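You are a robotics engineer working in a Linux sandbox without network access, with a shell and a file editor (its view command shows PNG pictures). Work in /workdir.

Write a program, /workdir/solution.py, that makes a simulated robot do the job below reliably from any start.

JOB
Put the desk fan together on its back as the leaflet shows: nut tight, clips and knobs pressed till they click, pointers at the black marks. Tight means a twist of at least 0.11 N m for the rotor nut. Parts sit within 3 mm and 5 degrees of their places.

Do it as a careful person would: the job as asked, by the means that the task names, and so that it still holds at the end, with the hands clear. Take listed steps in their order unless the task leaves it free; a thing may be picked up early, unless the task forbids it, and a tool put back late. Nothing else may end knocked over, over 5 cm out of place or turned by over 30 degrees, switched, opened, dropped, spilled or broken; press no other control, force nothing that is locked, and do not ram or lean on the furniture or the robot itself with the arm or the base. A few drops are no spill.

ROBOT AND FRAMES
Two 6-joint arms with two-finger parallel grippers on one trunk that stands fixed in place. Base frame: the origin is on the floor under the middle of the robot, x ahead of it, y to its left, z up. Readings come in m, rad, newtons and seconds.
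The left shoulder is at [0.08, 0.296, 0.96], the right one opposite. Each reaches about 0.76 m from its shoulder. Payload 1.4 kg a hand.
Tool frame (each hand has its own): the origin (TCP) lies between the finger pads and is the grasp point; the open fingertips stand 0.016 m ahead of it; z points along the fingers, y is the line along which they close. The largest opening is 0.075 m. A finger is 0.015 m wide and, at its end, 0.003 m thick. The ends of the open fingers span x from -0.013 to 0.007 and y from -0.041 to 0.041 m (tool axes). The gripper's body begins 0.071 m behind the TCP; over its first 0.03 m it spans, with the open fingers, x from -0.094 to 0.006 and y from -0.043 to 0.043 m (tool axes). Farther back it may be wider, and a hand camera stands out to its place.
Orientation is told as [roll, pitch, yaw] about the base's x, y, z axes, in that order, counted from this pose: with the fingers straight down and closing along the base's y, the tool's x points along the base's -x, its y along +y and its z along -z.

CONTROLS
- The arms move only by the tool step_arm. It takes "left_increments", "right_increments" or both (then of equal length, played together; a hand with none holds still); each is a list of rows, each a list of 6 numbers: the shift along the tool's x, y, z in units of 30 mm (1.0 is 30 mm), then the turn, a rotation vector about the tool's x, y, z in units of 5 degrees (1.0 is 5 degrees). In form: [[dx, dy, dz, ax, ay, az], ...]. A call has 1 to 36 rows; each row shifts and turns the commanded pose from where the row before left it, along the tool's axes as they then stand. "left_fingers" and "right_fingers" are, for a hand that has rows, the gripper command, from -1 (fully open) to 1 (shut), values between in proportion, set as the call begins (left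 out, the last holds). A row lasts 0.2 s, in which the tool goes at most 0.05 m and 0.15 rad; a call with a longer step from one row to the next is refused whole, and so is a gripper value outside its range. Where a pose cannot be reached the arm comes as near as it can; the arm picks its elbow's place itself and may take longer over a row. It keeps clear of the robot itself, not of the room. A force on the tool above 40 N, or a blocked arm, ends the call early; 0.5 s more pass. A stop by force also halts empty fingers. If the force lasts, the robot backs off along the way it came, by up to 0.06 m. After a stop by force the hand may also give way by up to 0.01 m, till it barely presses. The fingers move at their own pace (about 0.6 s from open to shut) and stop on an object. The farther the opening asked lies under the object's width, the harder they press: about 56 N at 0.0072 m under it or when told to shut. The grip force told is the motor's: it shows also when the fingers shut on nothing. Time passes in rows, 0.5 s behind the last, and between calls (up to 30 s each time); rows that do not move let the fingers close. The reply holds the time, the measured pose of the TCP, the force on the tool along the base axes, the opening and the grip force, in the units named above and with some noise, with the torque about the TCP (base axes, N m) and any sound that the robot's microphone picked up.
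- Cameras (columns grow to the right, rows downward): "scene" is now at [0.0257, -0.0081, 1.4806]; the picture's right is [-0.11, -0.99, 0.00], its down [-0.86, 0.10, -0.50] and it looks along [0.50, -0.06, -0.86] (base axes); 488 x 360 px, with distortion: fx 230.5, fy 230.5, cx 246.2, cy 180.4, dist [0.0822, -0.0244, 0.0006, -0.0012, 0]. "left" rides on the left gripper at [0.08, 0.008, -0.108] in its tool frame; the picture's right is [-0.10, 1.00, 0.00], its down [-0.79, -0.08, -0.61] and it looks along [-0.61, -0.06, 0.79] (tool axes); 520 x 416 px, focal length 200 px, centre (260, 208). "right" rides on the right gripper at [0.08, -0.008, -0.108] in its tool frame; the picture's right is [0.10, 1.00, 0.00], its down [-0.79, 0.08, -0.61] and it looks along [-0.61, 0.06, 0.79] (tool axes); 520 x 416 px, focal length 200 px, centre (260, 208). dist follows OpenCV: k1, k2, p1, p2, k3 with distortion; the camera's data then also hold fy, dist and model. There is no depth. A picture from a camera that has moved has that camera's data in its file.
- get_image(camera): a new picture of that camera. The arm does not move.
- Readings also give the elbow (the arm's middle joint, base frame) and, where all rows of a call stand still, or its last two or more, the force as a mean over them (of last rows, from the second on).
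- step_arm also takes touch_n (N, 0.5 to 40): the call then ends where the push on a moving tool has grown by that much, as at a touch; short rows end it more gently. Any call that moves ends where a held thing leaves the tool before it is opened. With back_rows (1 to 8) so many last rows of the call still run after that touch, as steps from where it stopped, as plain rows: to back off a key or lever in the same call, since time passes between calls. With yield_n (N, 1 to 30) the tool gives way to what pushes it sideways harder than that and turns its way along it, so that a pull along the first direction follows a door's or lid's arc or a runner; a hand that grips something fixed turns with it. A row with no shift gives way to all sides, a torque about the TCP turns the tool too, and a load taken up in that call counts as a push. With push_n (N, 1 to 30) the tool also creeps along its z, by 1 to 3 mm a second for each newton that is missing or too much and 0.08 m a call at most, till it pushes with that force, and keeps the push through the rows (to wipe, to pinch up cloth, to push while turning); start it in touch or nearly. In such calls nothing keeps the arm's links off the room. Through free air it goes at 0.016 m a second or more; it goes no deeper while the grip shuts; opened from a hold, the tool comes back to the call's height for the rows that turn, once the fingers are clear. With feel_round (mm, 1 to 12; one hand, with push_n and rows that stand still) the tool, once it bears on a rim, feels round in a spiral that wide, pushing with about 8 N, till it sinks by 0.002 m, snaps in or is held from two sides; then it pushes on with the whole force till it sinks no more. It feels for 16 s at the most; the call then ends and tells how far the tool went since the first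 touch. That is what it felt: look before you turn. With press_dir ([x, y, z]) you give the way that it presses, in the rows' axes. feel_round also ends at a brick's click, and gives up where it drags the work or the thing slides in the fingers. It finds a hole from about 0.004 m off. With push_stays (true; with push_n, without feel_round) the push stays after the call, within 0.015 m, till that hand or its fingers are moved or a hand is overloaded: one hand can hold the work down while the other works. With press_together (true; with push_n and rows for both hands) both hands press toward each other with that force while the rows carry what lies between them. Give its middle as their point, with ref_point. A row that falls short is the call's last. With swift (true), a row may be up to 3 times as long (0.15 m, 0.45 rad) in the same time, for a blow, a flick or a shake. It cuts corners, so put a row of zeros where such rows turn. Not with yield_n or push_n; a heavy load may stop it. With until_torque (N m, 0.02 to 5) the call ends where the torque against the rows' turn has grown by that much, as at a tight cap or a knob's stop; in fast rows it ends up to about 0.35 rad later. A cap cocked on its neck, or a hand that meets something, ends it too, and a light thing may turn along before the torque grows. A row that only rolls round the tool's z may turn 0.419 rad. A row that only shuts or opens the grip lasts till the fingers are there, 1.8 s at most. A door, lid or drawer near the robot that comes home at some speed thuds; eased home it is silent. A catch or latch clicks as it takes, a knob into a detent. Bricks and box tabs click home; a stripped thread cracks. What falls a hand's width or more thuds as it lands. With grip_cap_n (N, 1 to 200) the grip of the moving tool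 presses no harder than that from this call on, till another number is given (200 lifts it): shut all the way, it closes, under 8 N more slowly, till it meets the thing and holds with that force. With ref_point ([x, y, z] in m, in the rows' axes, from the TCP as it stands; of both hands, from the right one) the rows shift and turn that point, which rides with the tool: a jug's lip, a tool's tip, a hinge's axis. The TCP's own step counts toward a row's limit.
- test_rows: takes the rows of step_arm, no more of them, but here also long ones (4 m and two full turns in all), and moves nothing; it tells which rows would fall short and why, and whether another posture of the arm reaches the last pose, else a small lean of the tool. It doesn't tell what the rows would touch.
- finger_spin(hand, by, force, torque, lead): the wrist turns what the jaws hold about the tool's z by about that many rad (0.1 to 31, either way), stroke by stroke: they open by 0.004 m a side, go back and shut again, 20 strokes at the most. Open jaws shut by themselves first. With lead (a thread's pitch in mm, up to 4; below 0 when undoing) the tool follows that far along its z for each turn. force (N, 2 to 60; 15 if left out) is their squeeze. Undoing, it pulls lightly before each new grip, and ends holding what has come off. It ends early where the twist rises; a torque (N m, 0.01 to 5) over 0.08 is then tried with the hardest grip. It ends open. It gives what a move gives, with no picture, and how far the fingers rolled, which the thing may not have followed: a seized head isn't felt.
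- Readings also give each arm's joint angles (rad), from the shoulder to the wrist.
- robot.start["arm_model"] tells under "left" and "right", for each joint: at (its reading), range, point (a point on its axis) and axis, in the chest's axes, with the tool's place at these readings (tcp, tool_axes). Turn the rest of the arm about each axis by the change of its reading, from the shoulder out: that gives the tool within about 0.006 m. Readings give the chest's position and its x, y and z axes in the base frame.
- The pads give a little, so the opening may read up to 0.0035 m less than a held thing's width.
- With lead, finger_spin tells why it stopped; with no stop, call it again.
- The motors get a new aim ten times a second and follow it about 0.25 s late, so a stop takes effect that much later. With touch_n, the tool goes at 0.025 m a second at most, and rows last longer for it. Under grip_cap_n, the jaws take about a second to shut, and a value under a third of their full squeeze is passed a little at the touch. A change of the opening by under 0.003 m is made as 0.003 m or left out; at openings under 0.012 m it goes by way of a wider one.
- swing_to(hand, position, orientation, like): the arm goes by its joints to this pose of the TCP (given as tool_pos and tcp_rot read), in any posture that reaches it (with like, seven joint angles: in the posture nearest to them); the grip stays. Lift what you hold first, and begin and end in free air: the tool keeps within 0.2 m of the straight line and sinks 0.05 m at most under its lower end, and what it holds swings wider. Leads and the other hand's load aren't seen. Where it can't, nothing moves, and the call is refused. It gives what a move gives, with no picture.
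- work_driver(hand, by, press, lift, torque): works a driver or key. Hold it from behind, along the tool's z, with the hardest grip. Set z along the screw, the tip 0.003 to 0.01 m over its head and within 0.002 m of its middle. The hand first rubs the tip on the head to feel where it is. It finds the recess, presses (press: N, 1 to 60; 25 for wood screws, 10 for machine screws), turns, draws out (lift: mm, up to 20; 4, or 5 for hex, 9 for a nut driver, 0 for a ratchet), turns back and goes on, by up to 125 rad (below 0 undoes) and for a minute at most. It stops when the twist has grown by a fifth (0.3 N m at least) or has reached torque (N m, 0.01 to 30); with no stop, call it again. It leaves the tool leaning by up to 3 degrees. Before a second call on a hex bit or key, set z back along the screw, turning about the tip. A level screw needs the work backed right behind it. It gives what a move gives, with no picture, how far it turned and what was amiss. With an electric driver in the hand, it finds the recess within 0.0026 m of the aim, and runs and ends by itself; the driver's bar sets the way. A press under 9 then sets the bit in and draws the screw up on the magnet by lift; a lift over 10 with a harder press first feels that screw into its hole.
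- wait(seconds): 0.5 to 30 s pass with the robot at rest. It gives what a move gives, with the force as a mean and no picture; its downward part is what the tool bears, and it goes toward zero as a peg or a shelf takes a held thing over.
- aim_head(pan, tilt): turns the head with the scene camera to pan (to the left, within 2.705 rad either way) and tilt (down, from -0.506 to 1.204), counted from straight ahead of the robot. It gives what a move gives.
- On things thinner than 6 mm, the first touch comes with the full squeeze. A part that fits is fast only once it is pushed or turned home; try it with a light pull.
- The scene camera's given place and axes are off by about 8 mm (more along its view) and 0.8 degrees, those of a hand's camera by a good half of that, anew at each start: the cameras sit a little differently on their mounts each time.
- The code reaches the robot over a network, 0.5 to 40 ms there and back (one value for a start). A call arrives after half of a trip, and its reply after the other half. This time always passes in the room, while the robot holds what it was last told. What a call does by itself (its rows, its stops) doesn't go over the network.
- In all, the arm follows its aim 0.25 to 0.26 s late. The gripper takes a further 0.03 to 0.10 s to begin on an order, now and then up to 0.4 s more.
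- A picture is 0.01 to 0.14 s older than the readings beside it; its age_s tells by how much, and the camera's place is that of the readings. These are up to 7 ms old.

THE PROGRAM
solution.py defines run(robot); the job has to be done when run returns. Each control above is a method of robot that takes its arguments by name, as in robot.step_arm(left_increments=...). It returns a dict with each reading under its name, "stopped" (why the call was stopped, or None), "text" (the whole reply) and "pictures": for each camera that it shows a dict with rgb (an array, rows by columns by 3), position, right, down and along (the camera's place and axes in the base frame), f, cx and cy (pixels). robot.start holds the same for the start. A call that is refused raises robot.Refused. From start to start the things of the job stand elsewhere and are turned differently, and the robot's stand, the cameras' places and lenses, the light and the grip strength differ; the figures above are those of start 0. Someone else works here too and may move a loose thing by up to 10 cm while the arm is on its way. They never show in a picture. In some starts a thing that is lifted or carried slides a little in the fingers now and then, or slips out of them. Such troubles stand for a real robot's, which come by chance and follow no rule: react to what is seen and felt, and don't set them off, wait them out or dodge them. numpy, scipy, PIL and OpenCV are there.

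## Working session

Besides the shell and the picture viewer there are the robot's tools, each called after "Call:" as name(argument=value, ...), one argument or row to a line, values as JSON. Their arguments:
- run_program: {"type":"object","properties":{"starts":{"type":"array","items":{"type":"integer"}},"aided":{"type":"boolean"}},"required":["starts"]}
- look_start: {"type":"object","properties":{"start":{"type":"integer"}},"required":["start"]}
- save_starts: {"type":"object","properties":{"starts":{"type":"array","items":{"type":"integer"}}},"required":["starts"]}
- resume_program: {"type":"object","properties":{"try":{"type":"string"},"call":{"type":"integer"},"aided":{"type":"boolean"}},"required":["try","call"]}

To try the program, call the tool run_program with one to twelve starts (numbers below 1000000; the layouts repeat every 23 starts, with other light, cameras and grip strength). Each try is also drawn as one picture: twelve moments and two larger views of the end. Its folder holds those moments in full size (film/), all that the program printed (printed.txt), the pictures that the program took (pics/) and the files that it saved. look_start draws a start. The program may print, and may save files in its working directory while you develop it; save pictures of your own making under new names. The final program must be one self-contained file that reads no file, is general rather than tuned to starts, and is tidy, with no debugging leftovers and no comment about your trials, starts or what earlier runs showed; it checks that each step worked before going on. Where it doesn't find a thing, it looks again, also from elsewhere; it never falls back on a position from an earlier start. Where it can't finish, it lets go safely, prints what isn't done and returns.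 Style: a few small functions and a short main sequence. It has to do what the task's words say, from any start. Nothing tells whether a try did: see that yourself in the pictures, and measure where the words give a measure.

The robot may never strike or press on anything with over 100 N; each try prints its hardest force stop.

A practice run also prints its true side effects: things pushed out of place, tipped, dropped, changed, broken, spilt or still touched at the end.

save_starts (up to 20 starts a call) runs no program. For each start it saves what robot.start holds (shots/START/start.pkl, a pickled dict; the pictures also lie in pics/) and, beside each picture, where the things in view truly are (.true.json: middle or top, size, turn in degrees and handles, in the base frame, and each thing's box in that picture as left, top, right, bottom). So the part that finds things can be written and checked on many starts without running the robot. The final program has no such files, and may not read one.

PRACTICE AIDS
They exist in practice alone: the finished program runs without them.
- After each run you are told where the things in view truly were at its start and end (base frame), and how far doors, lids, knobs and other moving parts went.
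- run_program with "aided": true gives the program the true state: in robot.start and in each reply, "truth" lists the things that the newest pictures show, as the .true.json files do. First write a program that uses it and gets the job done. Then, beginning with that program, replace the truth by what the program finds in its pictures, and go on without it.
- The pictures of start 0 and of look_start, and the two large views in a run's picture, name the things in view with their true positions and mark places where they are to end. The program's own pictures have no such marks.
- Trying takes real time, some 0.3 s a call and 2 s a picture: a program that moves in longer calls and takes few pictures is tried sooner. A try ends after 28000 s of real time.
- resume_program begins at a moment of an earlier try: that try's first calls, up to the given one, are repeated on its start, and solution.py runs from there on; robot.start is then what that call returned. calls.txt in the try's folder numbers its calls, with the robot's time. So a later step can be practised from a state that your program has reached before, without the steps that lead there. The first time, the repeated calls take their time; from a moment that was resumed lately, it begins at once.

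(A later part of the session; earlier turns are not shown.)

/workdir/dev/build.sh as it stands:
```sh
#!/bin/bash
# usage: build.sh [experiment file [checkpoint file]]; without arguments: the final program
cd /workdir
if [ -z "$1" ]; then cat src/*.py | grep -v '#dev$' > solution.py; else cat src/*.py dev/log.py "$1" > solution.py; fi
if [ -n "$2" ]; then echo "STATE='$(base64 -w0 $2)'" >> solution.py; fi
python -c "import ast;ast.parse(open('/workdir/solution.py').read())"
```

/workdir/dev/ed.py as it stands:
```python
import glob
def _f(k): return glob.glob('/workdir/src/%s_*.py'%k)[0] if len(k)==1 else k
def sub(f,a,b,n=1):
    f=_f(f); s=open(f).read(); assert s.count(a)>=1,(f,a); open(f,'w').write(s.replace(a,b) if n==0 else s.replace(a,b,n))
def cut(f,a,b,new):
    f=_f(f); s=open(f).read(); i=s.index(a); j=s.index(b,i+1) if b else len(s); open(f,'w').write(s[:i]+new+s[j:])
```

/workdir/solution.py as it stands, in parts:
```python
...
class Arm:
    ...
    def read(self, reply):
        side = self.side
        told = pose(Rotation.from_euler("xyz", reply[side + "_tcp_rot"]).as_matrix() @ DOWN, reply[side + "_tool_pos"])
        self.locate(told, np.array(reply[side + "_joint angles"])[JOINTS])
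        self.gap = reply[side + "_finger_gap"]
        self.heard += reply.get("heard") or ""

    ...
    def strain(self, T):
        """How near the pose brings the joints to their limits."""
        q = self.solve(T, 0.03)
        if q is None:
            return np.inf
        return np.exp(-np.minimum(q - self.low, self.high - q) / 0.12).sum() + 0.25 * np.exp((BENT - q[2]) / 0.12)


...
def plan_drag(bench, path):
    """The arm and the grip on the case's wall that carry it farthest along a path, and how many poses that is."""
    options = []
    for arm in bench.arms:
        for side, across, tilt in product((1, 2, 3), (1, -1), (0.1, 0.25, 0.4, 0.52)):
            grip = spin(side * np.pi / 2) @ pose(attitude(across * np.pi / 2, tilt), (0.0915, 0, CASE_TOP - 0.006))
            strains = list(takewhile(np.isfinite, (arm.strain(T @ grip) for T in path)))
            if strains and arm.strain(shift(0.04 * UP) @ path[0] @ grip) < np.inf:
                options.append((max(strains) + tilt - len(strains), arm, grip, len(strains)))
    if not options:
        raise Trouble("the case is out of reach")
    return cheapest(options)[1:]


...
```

Call:
run_program(
  starts=[102,103,104,105,106,107,108,109,110,111,115,116],
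)

```text
start 102: the program ran to its end; ended at 900 s after 555 calls; force stops 0; side effects: none; picture: runs/043_start102/film.png
truly, at the start (base frame, m): fan rotor middle [0.649, 0.211, 0.76], turned -90.0 degrees; front grille middle [0.645, -0.22, 0.758], turned -90.0 degrees; rotor nut middle [0.535, 0.15, 0.755], turned 180.0 degrees; grille clip middle [0.51, -0.15, 0.754], turned 180.0 degrees; grille clip middle [0.506, -0.292, 0.754], turned 151.0 degrees; grille clip middle [0.592, -0.388, 0.746], turned 60.0 degrees; grille clip middle [0.49, 0.21, 0.754], turned 180.0 degrees; speed knob middle [0.535, 0.275, 0.756], turned -55.0 degrees; timer knob middle [0.452, 0.295, 0.756], turned -154.0 degrees; room door lever middle [0.338, -0.684, 1.021], turned to -0.0 degrees (shut 0.0, open 40.0); yellow t-shirt middle [0.593, 0.46, 0.792], its own corners (two of the hem, then the upper outer ends) [[0.704, 0.485, 0.795], [0.701, 0.41, 0.789], [0.621, 0.393, 0.791], [0.624, 0.523, 0.792]], the middle of its top edge [0.705, 0.462, 0.791], 27% lying open; desk fan case middle [0.595, 0.0, 0.786], turned -90.0 degrees; folded t-shirt middle [0.613, 0.452, 0.771], turned -89.0 degrees; drying board middle [0.595, 0.0, 0.744], turned -90.0 degrees; folded t-shirt middle [0.611, 0.455, 0.75], turned -91.0 degrees
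truly, at the end (base frame, m): fan rotor middle [0.525, 0.005, 0.782], turned -4.0 degrees; front grille middle [0.521, 0.006, 0.82], turned -61.0 degrees; rotor nut middle [0.522, 0.007, 0.802], turned -103.0 degrees; grille clip middle [0.59, -0.065, 0.822], turned -178.0 degrees; grille clip middle [0.45, -0.061, 0.822], turned -178.0 degrees; grille clip middle [0.454, 0.079, 0.822], turned 124.0 degrees; grille clip middle [0.594, 0.075, 0.822], turned 178.0 degrees; speed knob middle [0.48, 0.13, 0.824], turned -1.0 degrees; timer knob middle [0.57, 0.127, 0.824], turned -3.0 degrees; yellow t-shirt middle [0.593, 0.46, 0.792], its own corners (two of the hem, then the upper outer ends) [[0.704, 0.485, 0.795], [0.701, 0.41, 0.789], [0.621, 0.393, 0.791], [0.624, 0.523, 0.792]], the middle of its top edge [0.705, 0.462, 0.791], 27% lying open; folded t-shirt middle [0.613, 0.452, 0.771], turned -89.0 degrees; folded t-shirt middle [0.611, 0.455, 0.75], turned -91.0 degrees; desk fan case middle [0.522, 0.032, 0.786], turned -2.0 degrees
truly, parts that move: room door lever turns from 0 (shut) to 40 (open) degrees: -0 at the start, -0 to -0 on the way, -0 at the end
The fan is put together.

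start 103: the program ran to its end; ended at 830 s after 532 calls; force stops 0; side effects: none; picture: runs/043_start103/film.png
truly, at the start (base frame, m): fan rotor middle [0.649, 0.161, 0.76], turned -90.0 degrees; front grille middle [0.645, -0.27, 0.758], turned -90.0 degrees; rotor nut middle [0.535, 0.1, 0.755], turned 180.0 degrees; grille clip middle [0.51, -0.2, 0.754], turned 180.0 degrees; grille clip middle [0.495, -0.265, 0.754], turned 180.0 degrees; grille clip middle [0.567, -0.395, 0.746], turned -75.0 degrees; grille clip middle [0.49, 0.16, 0.754], turned 180.0 degrees; speed knob middle [0.535, 0.225, 0.756], turned -55.0 degrees; timer knob middle [0.487, 0.262, 0.756], turned -174.0 degrees; desk fan case middle [0.595, -0.05, 0.786], turned -90.0 degrees; drying board middle [0.595, -0.05, 0.744], turned -90.0 degrees
truly, at the end (base frame, m): fan rotor middle [0.525, -0.04, 0.782], turned -1.0 degrees; front grille middle [0.521, -0.039, 0.82], turned -60.0 degrees; rotor nut middle [0.521, -0.039, 0.802], turned -104.0 degrees; grille clip middle [0.451, 0.031, 0.822], turned -151.0 degrees; grille clip middle [0.45, -0.109, 0.822], turned -164.0 degrees; grille clip middle [0.59, -0.11, 0.822], turned -46.0 degrees; grille clip middle [0.591, 0.03, 0.822], turned 165.0 degrees; speed knob middle [0.477, 0.083, 0.824], turned 0.0 degrees; timer knob middle [0.567, 0.083, 0.824], turned 1.0 degrees; yellow t-shirt middle [0.593, 0.41, 0.792], its own corners (two of the hem, then the upper outer ends) [[0.704, 0.435, 0.795], [0.701, 0.36, 0.789], [0.621, 0.343, 0.791], [0.624, 0.473, 0.792]], the middle of its top edge [0.705, 0.412, 0.791], 27% lying open; folded t-shirt middle [0.613, 0.402, 0.771], turned -89.0 degrees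; folded t-shirt middle [0.611, 0.405, 0.75], turned -91.0 degrees
The fan is put together.

start 104: the program ran to its end; ended at 807 s after 486 calls; force stops 0; side effects: none; picture: runs/043_start104/film.png
truly, at the start (base frame, m): fan rotor middle [0.649, 0.161, 0.76], turned -90.0 degrees; front grille middle [0.645, -0.27, 0.758], turned -90.0 degrees; rotor nut middle [0.535, 0.1, 0.755], turned -180.0 degrees; grille clip middle [0.51, -0.2, 0.754], turned -180.0 degrees; grille clip middle [0.495, -0.265, 0.754], turned -180.0 degrees; grille clip middle [0.535, -0.425, 0.746], turned -52.0 degrees; grille clip middle [0.49, 0.16, 0.754], turned -180.0 degrees; speed knob middle [0.535, 0.225, 0.756], turned -55.0 degrees; timer knob middle [0.475, 0.225, 0.756], turned -55.0 degrees; desk fan case middle [0.595, -0.05, 0.786], turned -90.0 degrees; drying board middle [0.595, -0.05, 0.744], turned -90.0 degrees; yellow t-shirt middle [0.593, 0.41, 0.792], its own corners (two of the hem, then the upper outer ends) [[0.703, 0.436, 0.795], [0.7, 0.36, 0.789], [0.621, 0.343, 0.791], [0.624, 0.473, 0.792]], the middle of its top edge [0.705, 0.412, 0.791], 27% lying open
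truly, at the end (base frame, m): fan rotor middle [0.528, -0.034, 0.782], turned 4.0 degrees; front grille middle [0.523, -0.034, 0.82], turned -55.0 degrees; rotor nut middle [0.524, -0.033, 0.802], turned -118.0 degrees; grille clip middle [0.449, 0.032, 0.822], turned -149.0 degrees; grille clip middle [0.459, -0.108, 0.822], turned -162.0 degrees; grille clip middle [0.599, -0.098, 0.822], turned -20.0 degrees; grille clip middle [0.589, 0.042, 0.822], turned -179.0 degrees; speed knob middle [0.47, 0.085, 0.824], turned 3.0 degrees; timer knob middle [0.56, 0.092, 0.824], turned 6.0 degrees; yellow t-shirt middle [0.593, 0.41, 0.792], its own corners (two of the hem, then the upper outer ends) [[0.703, 0.436, 0.795], [0.7, 0.36, 0.789], [0.621, 0.343, 0.791], [0.624, 0.473, 0.792]], the middle of its top edge [0.705, 0.412, 0.791], 27% lying open; folded t-shirt middle [0.613, 0.402, 0.771], turned -89.0 degrees; folded t-shirt middle [0.611, 0.405, 0.75], turned -91.0 degrees
truly, parts that move: room door lever turns from 0 (shut) to 40 (open) degrees: -0 at the start, -0 to -0 on the way, -0 at the end
The fan is put together.

start 105: the program ran to its end; ended at 838 s after 511 calls; force stops 0; side effects: none; picture: runs/043_start105/film.png
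truly, at the start (base frame, m): fan rotor middle [0.649, 0.111, 0.76], turned -90.0 degrees; front grille middle [0.645, -0.32, 0.758], turned -90.0 degrees; rotor nut middle [0.535, 0.05, 0.755], turned -180.0 degrees; grille clip middle [0.51, -0.25, 0.754], turned -180.0 degrees; grille clip middle [0.495, -0.315, 0.754], turned -180.0 degrees; grille clip middle [0.505, -0.407, 0.754], turned 75.0 degrees; grille clip middle [0.49, 0.11, 0.754], turned -180.0 degrees; speed knob middle [0.535, 0.175, 0.756], turned -55.0 degrees; timer knob middle [0.457, 0.183, 0.756], turned -88.0 degrees; yellow t-shirt middle [0.593, 0.36, 0.792], its own corners (two of the hem, then the upper outer ends) [[0.703, 0.386, 0.795], [0.7, 0.31, 0.789], [0.621, 0.293, 0.791], [0.624, 0.423, 0.792]], the middle of its top edge [0.705, 0.362, 0.791], 27% lying open; folded t-shirt middle [0.613, 0.352, 0.771], turned -89.0 degrees; folded t-shirt middle [0.611, 0.355, 0.75], turned -91.0 degrees
truly, at the end (base frame, m): fan rotor middle [0.522, -0.091, 0.782], turned 0.0 degrees; front grille middle [0.519, -0.09, 0.82], turned -59.0 degrees; rotor nut middle [0.518, -0.09, 0.802], turned -119.0 degrees; grille clip middle [0.449, -0.16, 0.822], turned -163.0 degrees; grille clip middle [0.588, -0.019, 0.822], turned -149.0 degrees; grille clip middle [0.589, -0.159, 0.822], turned 106.0 degrees; grille clip middle [0.448, -0.02, 0.822], turned -149.0 degrees; speed knob middle [0.472, 0.032, 0.824], turned 0.0 degrees; timer knob middle [0.562, 0.033, 0.824], turned -1.0 degrees; yellow t-shirt middle [0.593, 0.36, 0.792], its own corners (two of the hem, then the upper outer ends) [[0.703, 0.386, 0.795], [0.7, 0.31, 0.789], [0.621, 0.293, 0.791], [0.624, 0.423, 0.792]],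 the middle of its top edge [0.705, 0.362, 0.791], 27% lying open; folded t-shirt middle [0.613, 0.352, 0.771], turned -89.0 degrees; folded t-shirt middle [0.611, 0.355, 0.75], turned -91.0 degrees; desk fan case middle [0.518, -0.065, 0.786], turned 0.0 degrees; drying board middle [0.594, -0.1, 0.744], turned -90.0 degrees
truly, parts that move: room door lever turns from 0 (shut) to 40 (open) degrees: -0 at the start, -0 to -0 on the way, -0 at the end
Trying again: the clip isn't where it was.
Trying again: the clip isn't where it was.
The fan is put together.

start 106: the program ran to its end; ended at 846 s after 520 calls; force stops 0; side effects: none; picture: runs/043_start106/film.png
truly, at the start (base frame, m): fan rotor middle [0.649, 0.161, 0.76], turned -90.0 degrees; front grille middle [0.645, -0.27, 0.758], turned -90.0 degrees; rotor nut middle [0.535, 0.1, 0.755], turned 180.0 degrees; grille clip middle [0.51, -0.2, 0.754], turned 180.0 degrees; grille clip middle [0.495, -0.265, 0.754], turned 180.0 degrees; grille clip middle [0.472, -0.375, 0.751], turned -167.0 degrees; grille clip middle [0.49, 0.16, 0.754], turned 180.0 degrees; speed knob middle [0.535, 0.225, 0.756], turned -55.0 degrees; timer knob middle [0.475, 0.225, 0.756], turned -55.0 degrees; room door lever middle [0.338, -0.734, 1.021], turned to -0.0 degrees (shut 0.0, open 40.0); yellow t-shirt middle [0.593, 0.41, 0.792], its own corners (two of the hem, then the upper outer ends) [[0.704, 0.435, 0.795], [0.701, 0.36, 0.789], [0.621, 0.343, 0.791], [0.624, 0.473, 0.792]], the middle of its top edge [0.705, 0.412, 0.791], 27% lying open; folded t-shirt middle [0.613, 0.402, 0.771], turned -89.0 degrees; folded t-shirt middle [0.611, 0.405, 0.75], turned -91.0 degrees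; desk fan case middle [0.595, -0.05, 0.786], turned -90.0 degrees
truly, at the end (base frame, m): fan rotor middle [0.527, -0.045, 0.782], turned -1.0 degrees; front grille middle [0.524, -0.045, 0.82], turned -59.0 degrees; rotor nut middle [0.524, -0.044, 0.802], turned -59.0 degrees; grille clip middle [0.453, 0.025, 0.822], turned -150.0 degrees; grille clip middle [0.594, -0.114, 0.822], turned -162.0 degrees; grille clip middle [0.454, -0.115, 0.822], turned -120.0 degrees; grille clip middle [0.593, 0.026, 0.822], turned 165.0 degrees; speed knob middle [0.478, 0.077, 0.824], turned 1.0 degrees; timer knob middle [0.568, 0.078, 0.824], turned 0.0 degrees; yellow t-shirt middle [0.593, 0.41, 0.792], its own corners (two of the hem, then the upper outer ends) [[0.704, 0.435, 0.795], [0.701, 0.36, 0.789], [0.621, 0.343, 0.791], [0.624, 0.473, 0.792]], the middle of its top edge [0.705, 0.412, 0.791], 27% lying open; folded t-shirt middle [0.613, 0.402, 0.771], turned -89.0 degrees; folded t-shirt middle [0.611, 0.405, 0.75], turned -91.0 degrees
truly, parts that move: room door lever turns from 0 (shut) to 40 (open) degrees: -0 at the start, -0 to -0 on the way, -0 at the end
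The fan is put together.

start 107: the program ran to its end; ended at 843 s after 514 calls; force stops 0; side effects: none; picture: runs/043_start107/film.png
truly, at the start (base frame, m): fan rotor middle [0.649, 0.261, 0.76], turned -90.0 degrees; front grille middle [0.645, -0.17, 0.758], turned -90.0 degrees; rotor nut middle [0.535, 0.2, 0.755], turned 180.0 degrees; grille clip middle [0.51, -0.1, 0.754], turned 180.0 degrees; grille clip middle [0.495, -0.165, 0.754], turned 180.0 degrees; grille clip middle [0.547, -0.334, 0.746], turned -68.0 degrees; grille clip middle [0.49, 0.26, 0.754], turned 180.0 degrees; speed knob middle [0.522, 0.339, 0.756], turned -177.0 degrees; timer knob middle [0.451, 0.361, 0.756], turned 177.0 degrees; room door lever middle [0.338, -0.634, 1.021], turned to -0.0 degrees (shut 0.0, open 40.0); desk fan case middle [0.595, 0.05, 0.786], turned -90.0 degrees; drying board middle [0.595, 0.05, 0.744], turned -90.0 degrees; yellow t-shirt middle [0.593, 0.51, 0.792], its own corners (two of the hem, then the upper outer ends) [[0.704, 0.535, 0.795], [0.701, 0.46, 0.789], [0.621, 0.443, 0.791], [0.624, 0.573, 0.792]], the middle of its top edge [0.705, 0.512, 0.791], 27% lying open
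truly, at the end (base frame, m): fan rotor middle [0.512, 0.051, 0.782], turned -7.0 degrees; front grille middle [0.508, 0.052, 0.82], turned -67.0 degrees; rotor nut middle [0.508, 0.052, 0.802], turned -114.0 degrees; grille clip middle [0.568, -0.027, 0.822], turned 166.0 degrees; grille clip middle [0.429, -0.008, 0.822], turned -174.0 degrees; grille clip middle [0.448, 0.13, 0.822], turned -17.0 degrees; grille clip middle [0.587, 0.112, 0.822], turned 154.0 degrees; speed knob middle [0.48, 0.179, 0.824], turned -7.0 degrees; timer knob middle [0.569, 0.167, 0.824], turned -7.0 degrees; room door lever middle [0.338, -0.634, 1.021], turned to -0.0 degrees (shut 0.0, open 40.0); yellow t-shirt middle [0.593, 0.51, 0.792], its own corners (two of the hem, then the upper outer ends) [[0.704, 0.535, 0.795], [0.701, 0.46, 0.789], [0.621, 0.443, 0.791], [0.624, 0.573, 0.792]], the middle of its top edge [0.705, 0.512, 0.791], 27% lying open; desk fan case middle [0.511, 0.076, 0.786], turned -8.0 degrees; folded t-shirt middle [0.613, 0.502, 0.771], turned -89.0 degrees; folded t-shirt middle [0.611, 0.505, 0.75], turned -91.0 degrees
truly, parts that move: room door lever turns from 0 (shut) to 40 (open) degrees: -0 at the start, -0 to -0 on the way, -0 at the end
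The fan is put together.

start 108: the program ran to its end; ended at 829 s after 502 calls; force stops 0; side effects: none; picture: runs/043_start108/film.png
truly, at the start (base frame, m): fan rotor middle [0.649, 0.161, 0.76], turned -90.0 degrees; front grille middle [0.645, -0.27, 0.758], turned -90.0 degrees; rotor nut middle [0.535, 0.1, 0.755], turned -180.0 degrees; grille clip middle [0.51, -0.2, 0.754], turned -180.0 degrees; grille clip middle [0.495, -0.265, 0.754], turned -180.0 degrees; grille clip middle [0.475, -0.364, 0.754], turned -76.0 degrees; grille clip middle [0.49, 0.16, 0.754], turned -180.0 degrees; speed knob middle [0.535, 0.225, 0.756], turned -55.0 degrees; timer knob middle [0.475, 0.225, 0.756], turned -55.0 degrees
truly, at the end (base frame, m): fan rotor middle [0.528, -0.041, 0.782], turned 1.0 degrees; front grille middle [0.523, -0.04, 0.82], turned -60.0 degrees; rotor nut middle [0.524, -0.04, 0.802], turned -118.0 degrees; grille clip middle [0.453, 0.029, 0.822], turned -149.0 degrees; grille clip middle [0.594, -0.109, 0.822], turned -162.0 degrees; grille clip middle [0.454, -0.111, 0.822], turned -45.0 degrees; grille clip middle [0.593, 0.031, 0.822], turned 166.0 degrees; speed knob middle [0.478, 0.082, 0.824], turned 1.0 degrees; timer knob middle [0.568, 0.082, 0.824], turned -1.0 degrees; yellow t-shirt middle [0.593, 0.41, 0.792], its own corners (two of the hem, then the upper outer ends) [[0.703, 0.436, 0.795], [0.7, 0.36, 0.789], [0.621, 0.343, 0.791], [0.624, 0.473, 0.792]], the middle of its top edge [0.705, 0.412, 0.791], 27% lying open; folded t-shirt middle [0.613, 0.402, 0.771], turned -89.0 degrees; folded t-shirt middle [0.611, 0.405, 0.75], turned -91.0 degrees; desk fan case middle [0.524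, -0.015, 0.786], turned 1.0 degrees
truly, parts that move: room door lever turns from 0 (shut) to 40 (open) degrees: -0 at the start, -0 to -0 on the way, -0 at the end
The fan is put together.

start 109: the program ran to its end; ended at 792 s after 497 calls; force stops 0; side effects: none; picture: runs/043_start109/film.png
truly, at the start (base frame, m): fan rotor middle [0.649, 0.161, 0.76], turned -90.0 degrees; front grille middle [0.645, -0.27, 0.758], turned -90.0 degrees; rotor nut middle [0.535, 0.1, 0.755], turned 180.0 degrees; grille clip middle [0.51, -0.2, 0.754], turned 180.0 degrees; grille clip middle [0.495, -0.265, 0.754], turned 180.0 degrees; grille clip middle [0.499, -0.418, 0.746], turned -93.0 degrees; grille clip middle [0.49, 0.16, 0.754], turned 180.0 degrees; speed knob middle [0.535, 0.225, 0.756], turned -55.0 degrees; timer knob middle [0.468, 0.264, 0.756], turned 10.0 degrees; desk fan case middle [0.595, -0.05, 0.786], turned -90.0 degrees; drying board middle [0.595, -0.05, 0.744], turned -90.0 degrees; yellow t-shirt middle [0.593, 0.41, 0.792], its own corners (two of the hem, then the upper outer ends) [[0.704, 0.435, 0.795], [0.701, 0.36, 0.789], [0.621, 0.343, 0.791], [0.624, 0.473, 0.792]], the middle of its top edge [0.705, 0.412, 0.791], 27% lying open
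truly, at the end (base frame, m): fan rotor middle [0.522, -0.044, 0.782], turned -22.0 degrees; front grille middle [0.519, -0.042, 0.82], turned -59.0 degrees; rotor nut middle [0.519, -0.042, 0.802], turned -101.0 degrees; grille clip middle [0.448, 0.027, 0.822], turned -148.0 degrees; grille clip middle [0.451, -0.113, 0.822], turned -162.0 degrees; grille clip middle [0.591, -0.11, 0.822], turned -60.0 degrees; grille clip middle [0.588, 0.03, 0.822], turned 167.0 degrees; speed knob middle [0.472, 0.079, 0.824], turned 1.0 degrees; timer knob middle [0.562, 0.081, 0.824], turned 0.0 degrees; yellow t-shirt middle [0.593, 0.41, 0.792], its own corners (two of the hem, then the upper outer ends) [[0.704, 0.435, 0.795], [0.701, 0.36, 0.789], [0.621, 0.343, 0.791], [0.624, 0.473, 0.792]], the middle of its top edge [0.705, 0.412, 0.791], 27% lying open; folded t-shirt middle [0.613, 0.402, 0.771], turned -89.0 degrees; folded t-shirt middle [0.611, 0.405, 0.75], turned -91.0 degrees; desk fan case middle [0.519, -0.017, 0.786], turned 1.0 degrees
truly, parts that move: room door lever turns from 0 (shut) to 40 (open) degrees: -0 at the start, -0 to -0 on the way, -0 at the end
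The fan is put together.

start 110: the program ran to its end; ended at 839 s after 502 calls; force stops 0; side effects: none; picture: runs/043_start110/film.png
truly, at the start (base frame, m): fan rotor middle [0.649, 0.261, 0.76], turned -90.0 degrees; front grille middle [0.645, -0.17, 0.758], turned -90.0 degrees; rotor nut middle [0.535, 0.2, 0.755], turned 180.0 degrees; grille clip middle [0.51, -0.1, 0.754], turned 180.0 degrees; grille clip middle [0.519, -0.247, 0.754], turned -175.0 degrees; grille clip middle [0.651, -0.337, 0.746], turned 112.0 degrees; grille clip middle [0.49, 0.26, 0.754], turned 180.0 degrees; speed knob middle [0.545, 0.361, 0.756], turned 176.0 degrees; timer knob middle [0.475, 0.325, 0.756], turned -55.0 degrees; room door lever middle [0.338, -0.634, 1.021], turned to -0.0 degrees (shut 0.0, open 40.0); yellow t-shirt middle [0.593, 0.51, 0.792], its own corners (two of the hem, then the upper outer ends) [[0.704, 0.535, 0.795], [0.701, 0.46, 0.789], [0.621, 0.443, 0.791], [0.624, 0.573, 0.792]], the middle of its top edge [0.705, 0.512, 0.791], 27% lying open
truly, at the end (base frame, m): fan rotor middle [0.522, 0.05, 0.782], turned -6.0 degrees; front grille middle [0.518, 0.052, 0.82], turned -64.0 degrees; rotor nut middle [0.518, 0.051, 0.802], turned -110.0 degrees; grille clip middle [0.582, -0.024, 0.822], turned 168.0 degrees; grille clip middle [0.443, -0.013, 0.822], turned -149.0 degrees; grille clip middle [0.453, 0.126, 0.822], turned 166.0 degrees; grille clip middle [0.593, 0.116, 0.822], turned 159.0 degrees; speed knob middle [0.482, 0.176, 0.824], turned -4.0 degrees; timer knob middle [0.572, 0.169, 0.824], turned -6.0 degrees; room door lever middle [0.338, -0.634, 1.021], turned to -0.0 degrees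 (shut 0.0, open 40.0); yellow t-shirt middle [0.593, 0.51, 0.792], its own corners (two of the hem, then the upper outer ends) [[0.704, 0.535, 0.795], [0.701, 0.46, 0.789], [0.621, 0.443, 0.791], [0.624, 0.573, 0.792]], the middle of its top edge [0.705, 0.512, 0.791], 27% lying open; folded t-shirt middle [0.613, 0.502, 0.771], turned -89.0 degrees; desk fan case middle [0.52, 0.076, 0.786], turned -4.0 degrees; folded t-shirt middle [0.611, 0.505, 0.75], turned -91.0 degrees
truly, parts that move: room door lever turns from 0 (shut) to 40 (open) degrees: -0 at the start, -0 to -0 on the way, -0 at the end
The fan is put together.

start 111: the program ran to its end; ended at 844 s after 561 calls; force stops 0; side effects: none; picture: runs/043_start111/film.png
truly, at the start (base frame, m): fan rotor middle [0.649, 0.161, 0.76], turned -90.0 degrees; front grille middle [0.645, -0.27, 0.758], turned -90.0 degrees; rotor nut middle [0.535, 0.1, 0.755], turned 180.0 degrees; grille clip middle [0.51, -0.2, 0.754], turned 180.0 degrees; grille clip middle [0.495, -0.265, 0.754], turned 180.0 degrees; grille clip middle [0.623, -0.413, 0.746], turned -141.0 degrees; grille clip middle [0.49, 0.16, 0.754], turned 180.0 degrees; speed knob middle [0.545, 0.24, 0.756], turned -19.0 degrees; timer knob middle [0.475, 0.225, 0.756], turned -55.0 degrees; desk fan case middle [0.595, -0.05, 0.786], turned -90.0 degrees; drying board middle [0.595, -0.05, 0.744], turned -90.0 degrees
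truly, at the end (base frame, m): fan rotor middle [0.521, -0.039, 0.782], turned 5.0 degrees; front grille middle [0.516, -0.039, 0.82], turned -54.0 degrees; rotor nut middle [0.517, -0.038, 0.802], turned -102.0 degrees; grille clip middle [0.594, -0.101, 0.822], turned -177.0 degrees; grille clip middle [0.454, -0.115, 0.822], turned -162.0 degrees; grille clip middle [0.441, 0.025, 0.822], turned -80.0 degrees; grille clip middle [0.58, 0.038, 0.822], turned 167.0 degrees; speed knob middle [0.46, 0.079, 0.824], turned 6.0 degrees; timer knob middle [0.55, 0.088, 0.824], turned 4.0 degrees; yellow t-shirt middle [0.593, 0.41, 0.792], its own corners (two of the hem, then the upper outer ends) [[0.704, 0.435, 0.795], [0.701, 0.36, 0.789], [0.621, 0.343, 0.791], [0.624, 0.473, 0.792]], the middle of its top edge [0.705, 0.412, 0.791], 27% lying open; folded t-shirt middle [0.613, 0.402, 0.771], turned -89.0 degrees; folded t-shirt middle [0.611, 0.405, 0.75], turned -91.0 degrees; desk fan case middle [0.515, -0.013, 0.786], turned 6.0 degrees
truly, parts that move: room door lever turns from 0 (shut) to 40 (open) degrees: -0 at the start, -0 to -0 on the way, -0 at the end
The fan is put together.

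start 115: the program ran to its end; ended at 825 s after 506 calls; force stops 0; side effects: none; picture: runs/043_start115/film.png
truly, at the start (base frame, m): fan rotor middle [0.649, 0.261, 0.76], turned -90.0 degrees; front grille middle [0.645, -0.17, 0.758], turned -90.0 degrees; rotor nut middle [0.535, 0.2, 0.755], turned 180.0 degrees; grille clip middle [0.51, -0.1, 0.754], turned 180.0 degrees; grille clip middle [0.495, -0.165, 0.754], turned 180.0 degrees; grille clip middle [0.515, -0.271, 0.752], turned 2.0 degrees; grille clip middle [0.49, 0.26, 0.754], turned 180.0 degrees; speed knob middle [0.535, 0.325, 0.756], turned -55.0 degrees; timer knob middle [0.475, 0.325, 0.756], turned -55.0 degrees; room door lever middle [0.338, -0.634, 1.021], turned to -0.0 degrees (shut 0.0, open 40.0); desk fan case middle [0.595, 0.05, 0.786], turned -90.0 degrees; yellow t-shirt middle [0.593, 0.51, 0.792], its own corners (two of the hem, then the upper outer ends) [[0.704, 0.535, 0.795], [0.701, 0.46, 0.789], [0.621, 0.443, 0.791], [0.624, 0.573, 0.792]], the middle of its top edge [0.705, 0.512, 0.791], 27% lying open; drying board middle [0.595, 0.05, 0.744], turned -90.0 degrees
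truly, at the end (base frame, m): fan rotor middle [0.532, 0.052, 0.782], turned -4.0 degrees; front grille middle [0.529, 0.053, 0.82], turned -62.0 degrees; rotor nut middle [0.529, 0.053, 0.802], turned -107.0 degrees; grille clip middle [0.461, 0.125, 0.822], turned -171.0 degrees; grille clip middle [0.596, -0.019, 0.822], turned -167.0 degrees; grille clip middle [0.456, -0.015, 0.822], turned 32.0 degrees; grille clip middle [0.601, 0.12, 0.822], turned 161.0 degrees; speed knob middle [0.488, 0.176, 0.824], turned -2.0 degrees; timer knob middle [0.578, 0.173, 0.824], turned -3.0 degrees; room door lever middle [0.338, -0.634, 1.021], turned to -0.0 degrees (shut 0.0, open 40.0); yellow t-shirt middle [0.593, 0.51, 0.792], its own corners (two of the hem, then the upper outer ends) [[0.704, 0.535, 0.795], [0.701, 0.46, 0.789], [0.621, 0.443, 0.791], [0.624, 0.573, 0.792]], the middle of its top edge [0.705, 0.512, 0.791], 27% lying open; folded t-shirt middle [0.613, 0.502, 0.771], turned -89.0 degrees; desk fan case middle [0.53, 0.078, 0.786], turned -2.0 degrees; folded t-shirt middle [0.611, 0.505, 0.75], turned -91.0 degrees
truly, parts that move: room door lever turns from 0 (shut) to 40 (open) degrees: -0 at the start, -0 to -0 on the way, -0 at the end
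The fan is put together.

start 116: the program ran to its end; ended at 838 s after 506 calls; force stops 0; side effects: none; picture: runs/043_start116/film.png
truly, at the start (base frame, m): fan rotor middle [0.649, 0.161, 0.76], turned -90.0 degrees; front grille middle [0.645, -0.27, 0.758], turned -90.0 degrees; rotor nut middle [0.535, 0.1, 0.755], turned 180.0 degrees; grille clip middle [0.51, -0.2, 0.754], turned 180.0 degrees; grille clip middle [0.495, -0.265, 0.754], turned 180.0 degrees; grille clip middle [0.51, -0.33, 0.754], turned 180.0 degrees; grille clip middle [0.49, 0.16, 0.754], turned 180.0 degrees; speed knob middle [0.535, 0.225, 0.756], turned -55.0 degrees; timer knob middle [0.483, 0.241, 0.756], turned -122.0 degrees; room door lever middle [0.338, -0.734, 1.021], turned to -0.0 degrees (shut 0.0, open 40.0)
truly, at the end (base frame, m): fan rotor middle [0.522, -0.041, 0.782], turned 3.0 degrees; front grille middle [0.519, -0.04, 0.82], turned -58.0 degrees; rotor nut middle [0.519, -0.04, 0.802], turned -118.0 degrees; grille clip middle [0.592, -0.107, 0.822], turned -176.0 degrees; grille clip middle [0.452, -0.113, 0.822], turned -161.0 degrees; grille clip middle [0.445, 0.027, 0.822], turned -133.0 degrees; grille clip middle [0.585, 0.033, 0.822], turned 168.0 degrees; speed knob middle [0.468, 0.08, 0.824], turned 4.0 degrees; timer knob middle [0.558, 0.084, 0.824], turned 2.0 degrees; yellow t-shirt middle [0.593, 0.41, 0.792], its own corners (two of the hem, then the upper outer ends) [[0.704, 0.435, 0.795], [0.701, 0.36, 0.789], [0.621, 0.343, 0.791], [0.624, 0.473, 0.792]], the middle of its top edge [0.705, 0.412, 0.791], 27% lying open; folded t-shirt middle [0.613, 0.402, 0.771], turned -89.0 degrees; folded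 t-shirt middle [0.611, 0.405, 0.75], turned -91.0 degrees
truly, parts that move: room door lever turns from 0 (shut) to 40 (open) degrees: -0 at the start, -0 to -0 on the way, -0 at the end
The fan is put together.
```

```bash
cd /workdir; for d in runs/040_* runs/038_*; do echo -n "$d: "; awk '/===== nut/{f=1} /===== grille/{f=0} f&&/peck/{p=$0} f&&/examine/{e=$0; n++} END{sub(/.*TRUE/,"",p); sub(/.*TRUE/,"",e); print p, "->", e, n}' $d/dbg.txt; done; cp solution.py solution_final_043.py; cp -r src src_043
```

```text
runs/040_start33:  [ 0  0 -2] t0 y-100 ->  [ 0  0 -1] t0 y-101 17
runs/040_start34:  [ 0  0 -2] t0 y-106 ->  [ 0  0 -1] t0 y-106 17
runs/040_start35:  [ 0  0 -2] t0 y-122 ->  [ 0  0 -1] t0 y-122 15
runs/040_start36:  [ 0  0 -2] t0 y-118 ->  [-1  0 -1] t0 y-117 17
runs/040_start37:  [ 0  1 -2] t0 y-103 ->  [ 0  0 -1] t0 y-103 17
runs/040_start38:  [ 0 -1 -2] t0 y-121 ->  [ 0 -1 -1] t0 y-121 19
runs/040_start39:  [ 0  0 -2] t0 y-119 ->  [ 0  0 -1] t0 y-119 15
runs/040_start40:  [ 0  0 -2] t0 y-58 ->  [ 0  1 -1] t0 y-59 17
runs/040_start41:  [ 0  0 -2] t0 y-105 ->  [ 0  0 -1] t0 y-105 17
runs/040_start42:  [ 0  0 -2] t0 y-123 ->  [ 0  0 -1] t0 y-123 15
runs/040_start46:  [ 0  0 -2] t0 y-120 ->  [ 0  1 -1] t0 y-120 17
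runs/040_start47:  [ 0  0 -2] t0 y-120 ->  [ 0  0 -1] t0 y-120 16
runs/038_start10:  [ 0  0 -2] t0 y-101 ->  [ 0  0 -1] t0 y-101 18
runs/038_start14:  [ 0  0 -2] t0 y-120 ->  [ 0  0 -1] t0 y-120 15
runs/038_start23:  [ 0  1 -2] t0 y-120 ->  [ 0  1 -1] t0 y-120 15
runs/038_start24:  [ 0  0 -2] t0 y-59 ->  [ 1  1 -1] t0 y-60 17
runs/038_start25:  [ 0 -1 -2] t0 y-118 ->  [ 0  0 -1] t0 y-117 17
runs/038_start26:  [ 0  0 -2] t0 y-104 ->  [ 1  0 -1] t0 y-104 15
runs/038_start27:  [ 0 -1 -2] t0 y-105 ->  [ 0 -1 -1] t0 y-104 15
runs/038_start28:  [ 0  0 -2] t0 y-120 ->  [ 0  1 -1] t0 y-120 18
runs/038_start29:  [ 0  1 -2] t0 y-122 ->  [ 0 -1 -1] t0 y-121 17
runs/038_start30:  [ 0  0 -2] t0 y-103 ->  [ 0  0 -1] t0 y-104 18
runs/038_start31:  [ 0  0 -2] t0 y-106 ->  [ 0  0 -1] t0 y-106 17
runs/038_start32:  [ 1  0 -2] t0 y-119 ->  [ 1  0 -1] t0 y-119 16
```

```bash
cd /workdir && python - <<'EOF'
exec(open('/workdir/dev/ed.py').read())
sub('f', "if strains and arm.strain(", "if len(strains) > 1 and arm.strain(")
EOF
dev/build.sh && python dev/lint.py; diff solution.py solution_final_043.py; grep -n -i -E "say\(|show\(|truth|open\(|#dev|start [0-9]|trial" solution.py
```

```text
long engage 24
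long tighten_nut 29
undefined set()
0 long lines of 1595
996c996
<             if len(strains) > 1 and arm.strain(shift(0.04 * UP) @ path[0] @ grip) < np.inf:
---
>             if strains and arm.strain(shift(0.04 * UP) @ path[0] @ grip) < np.inf:
```

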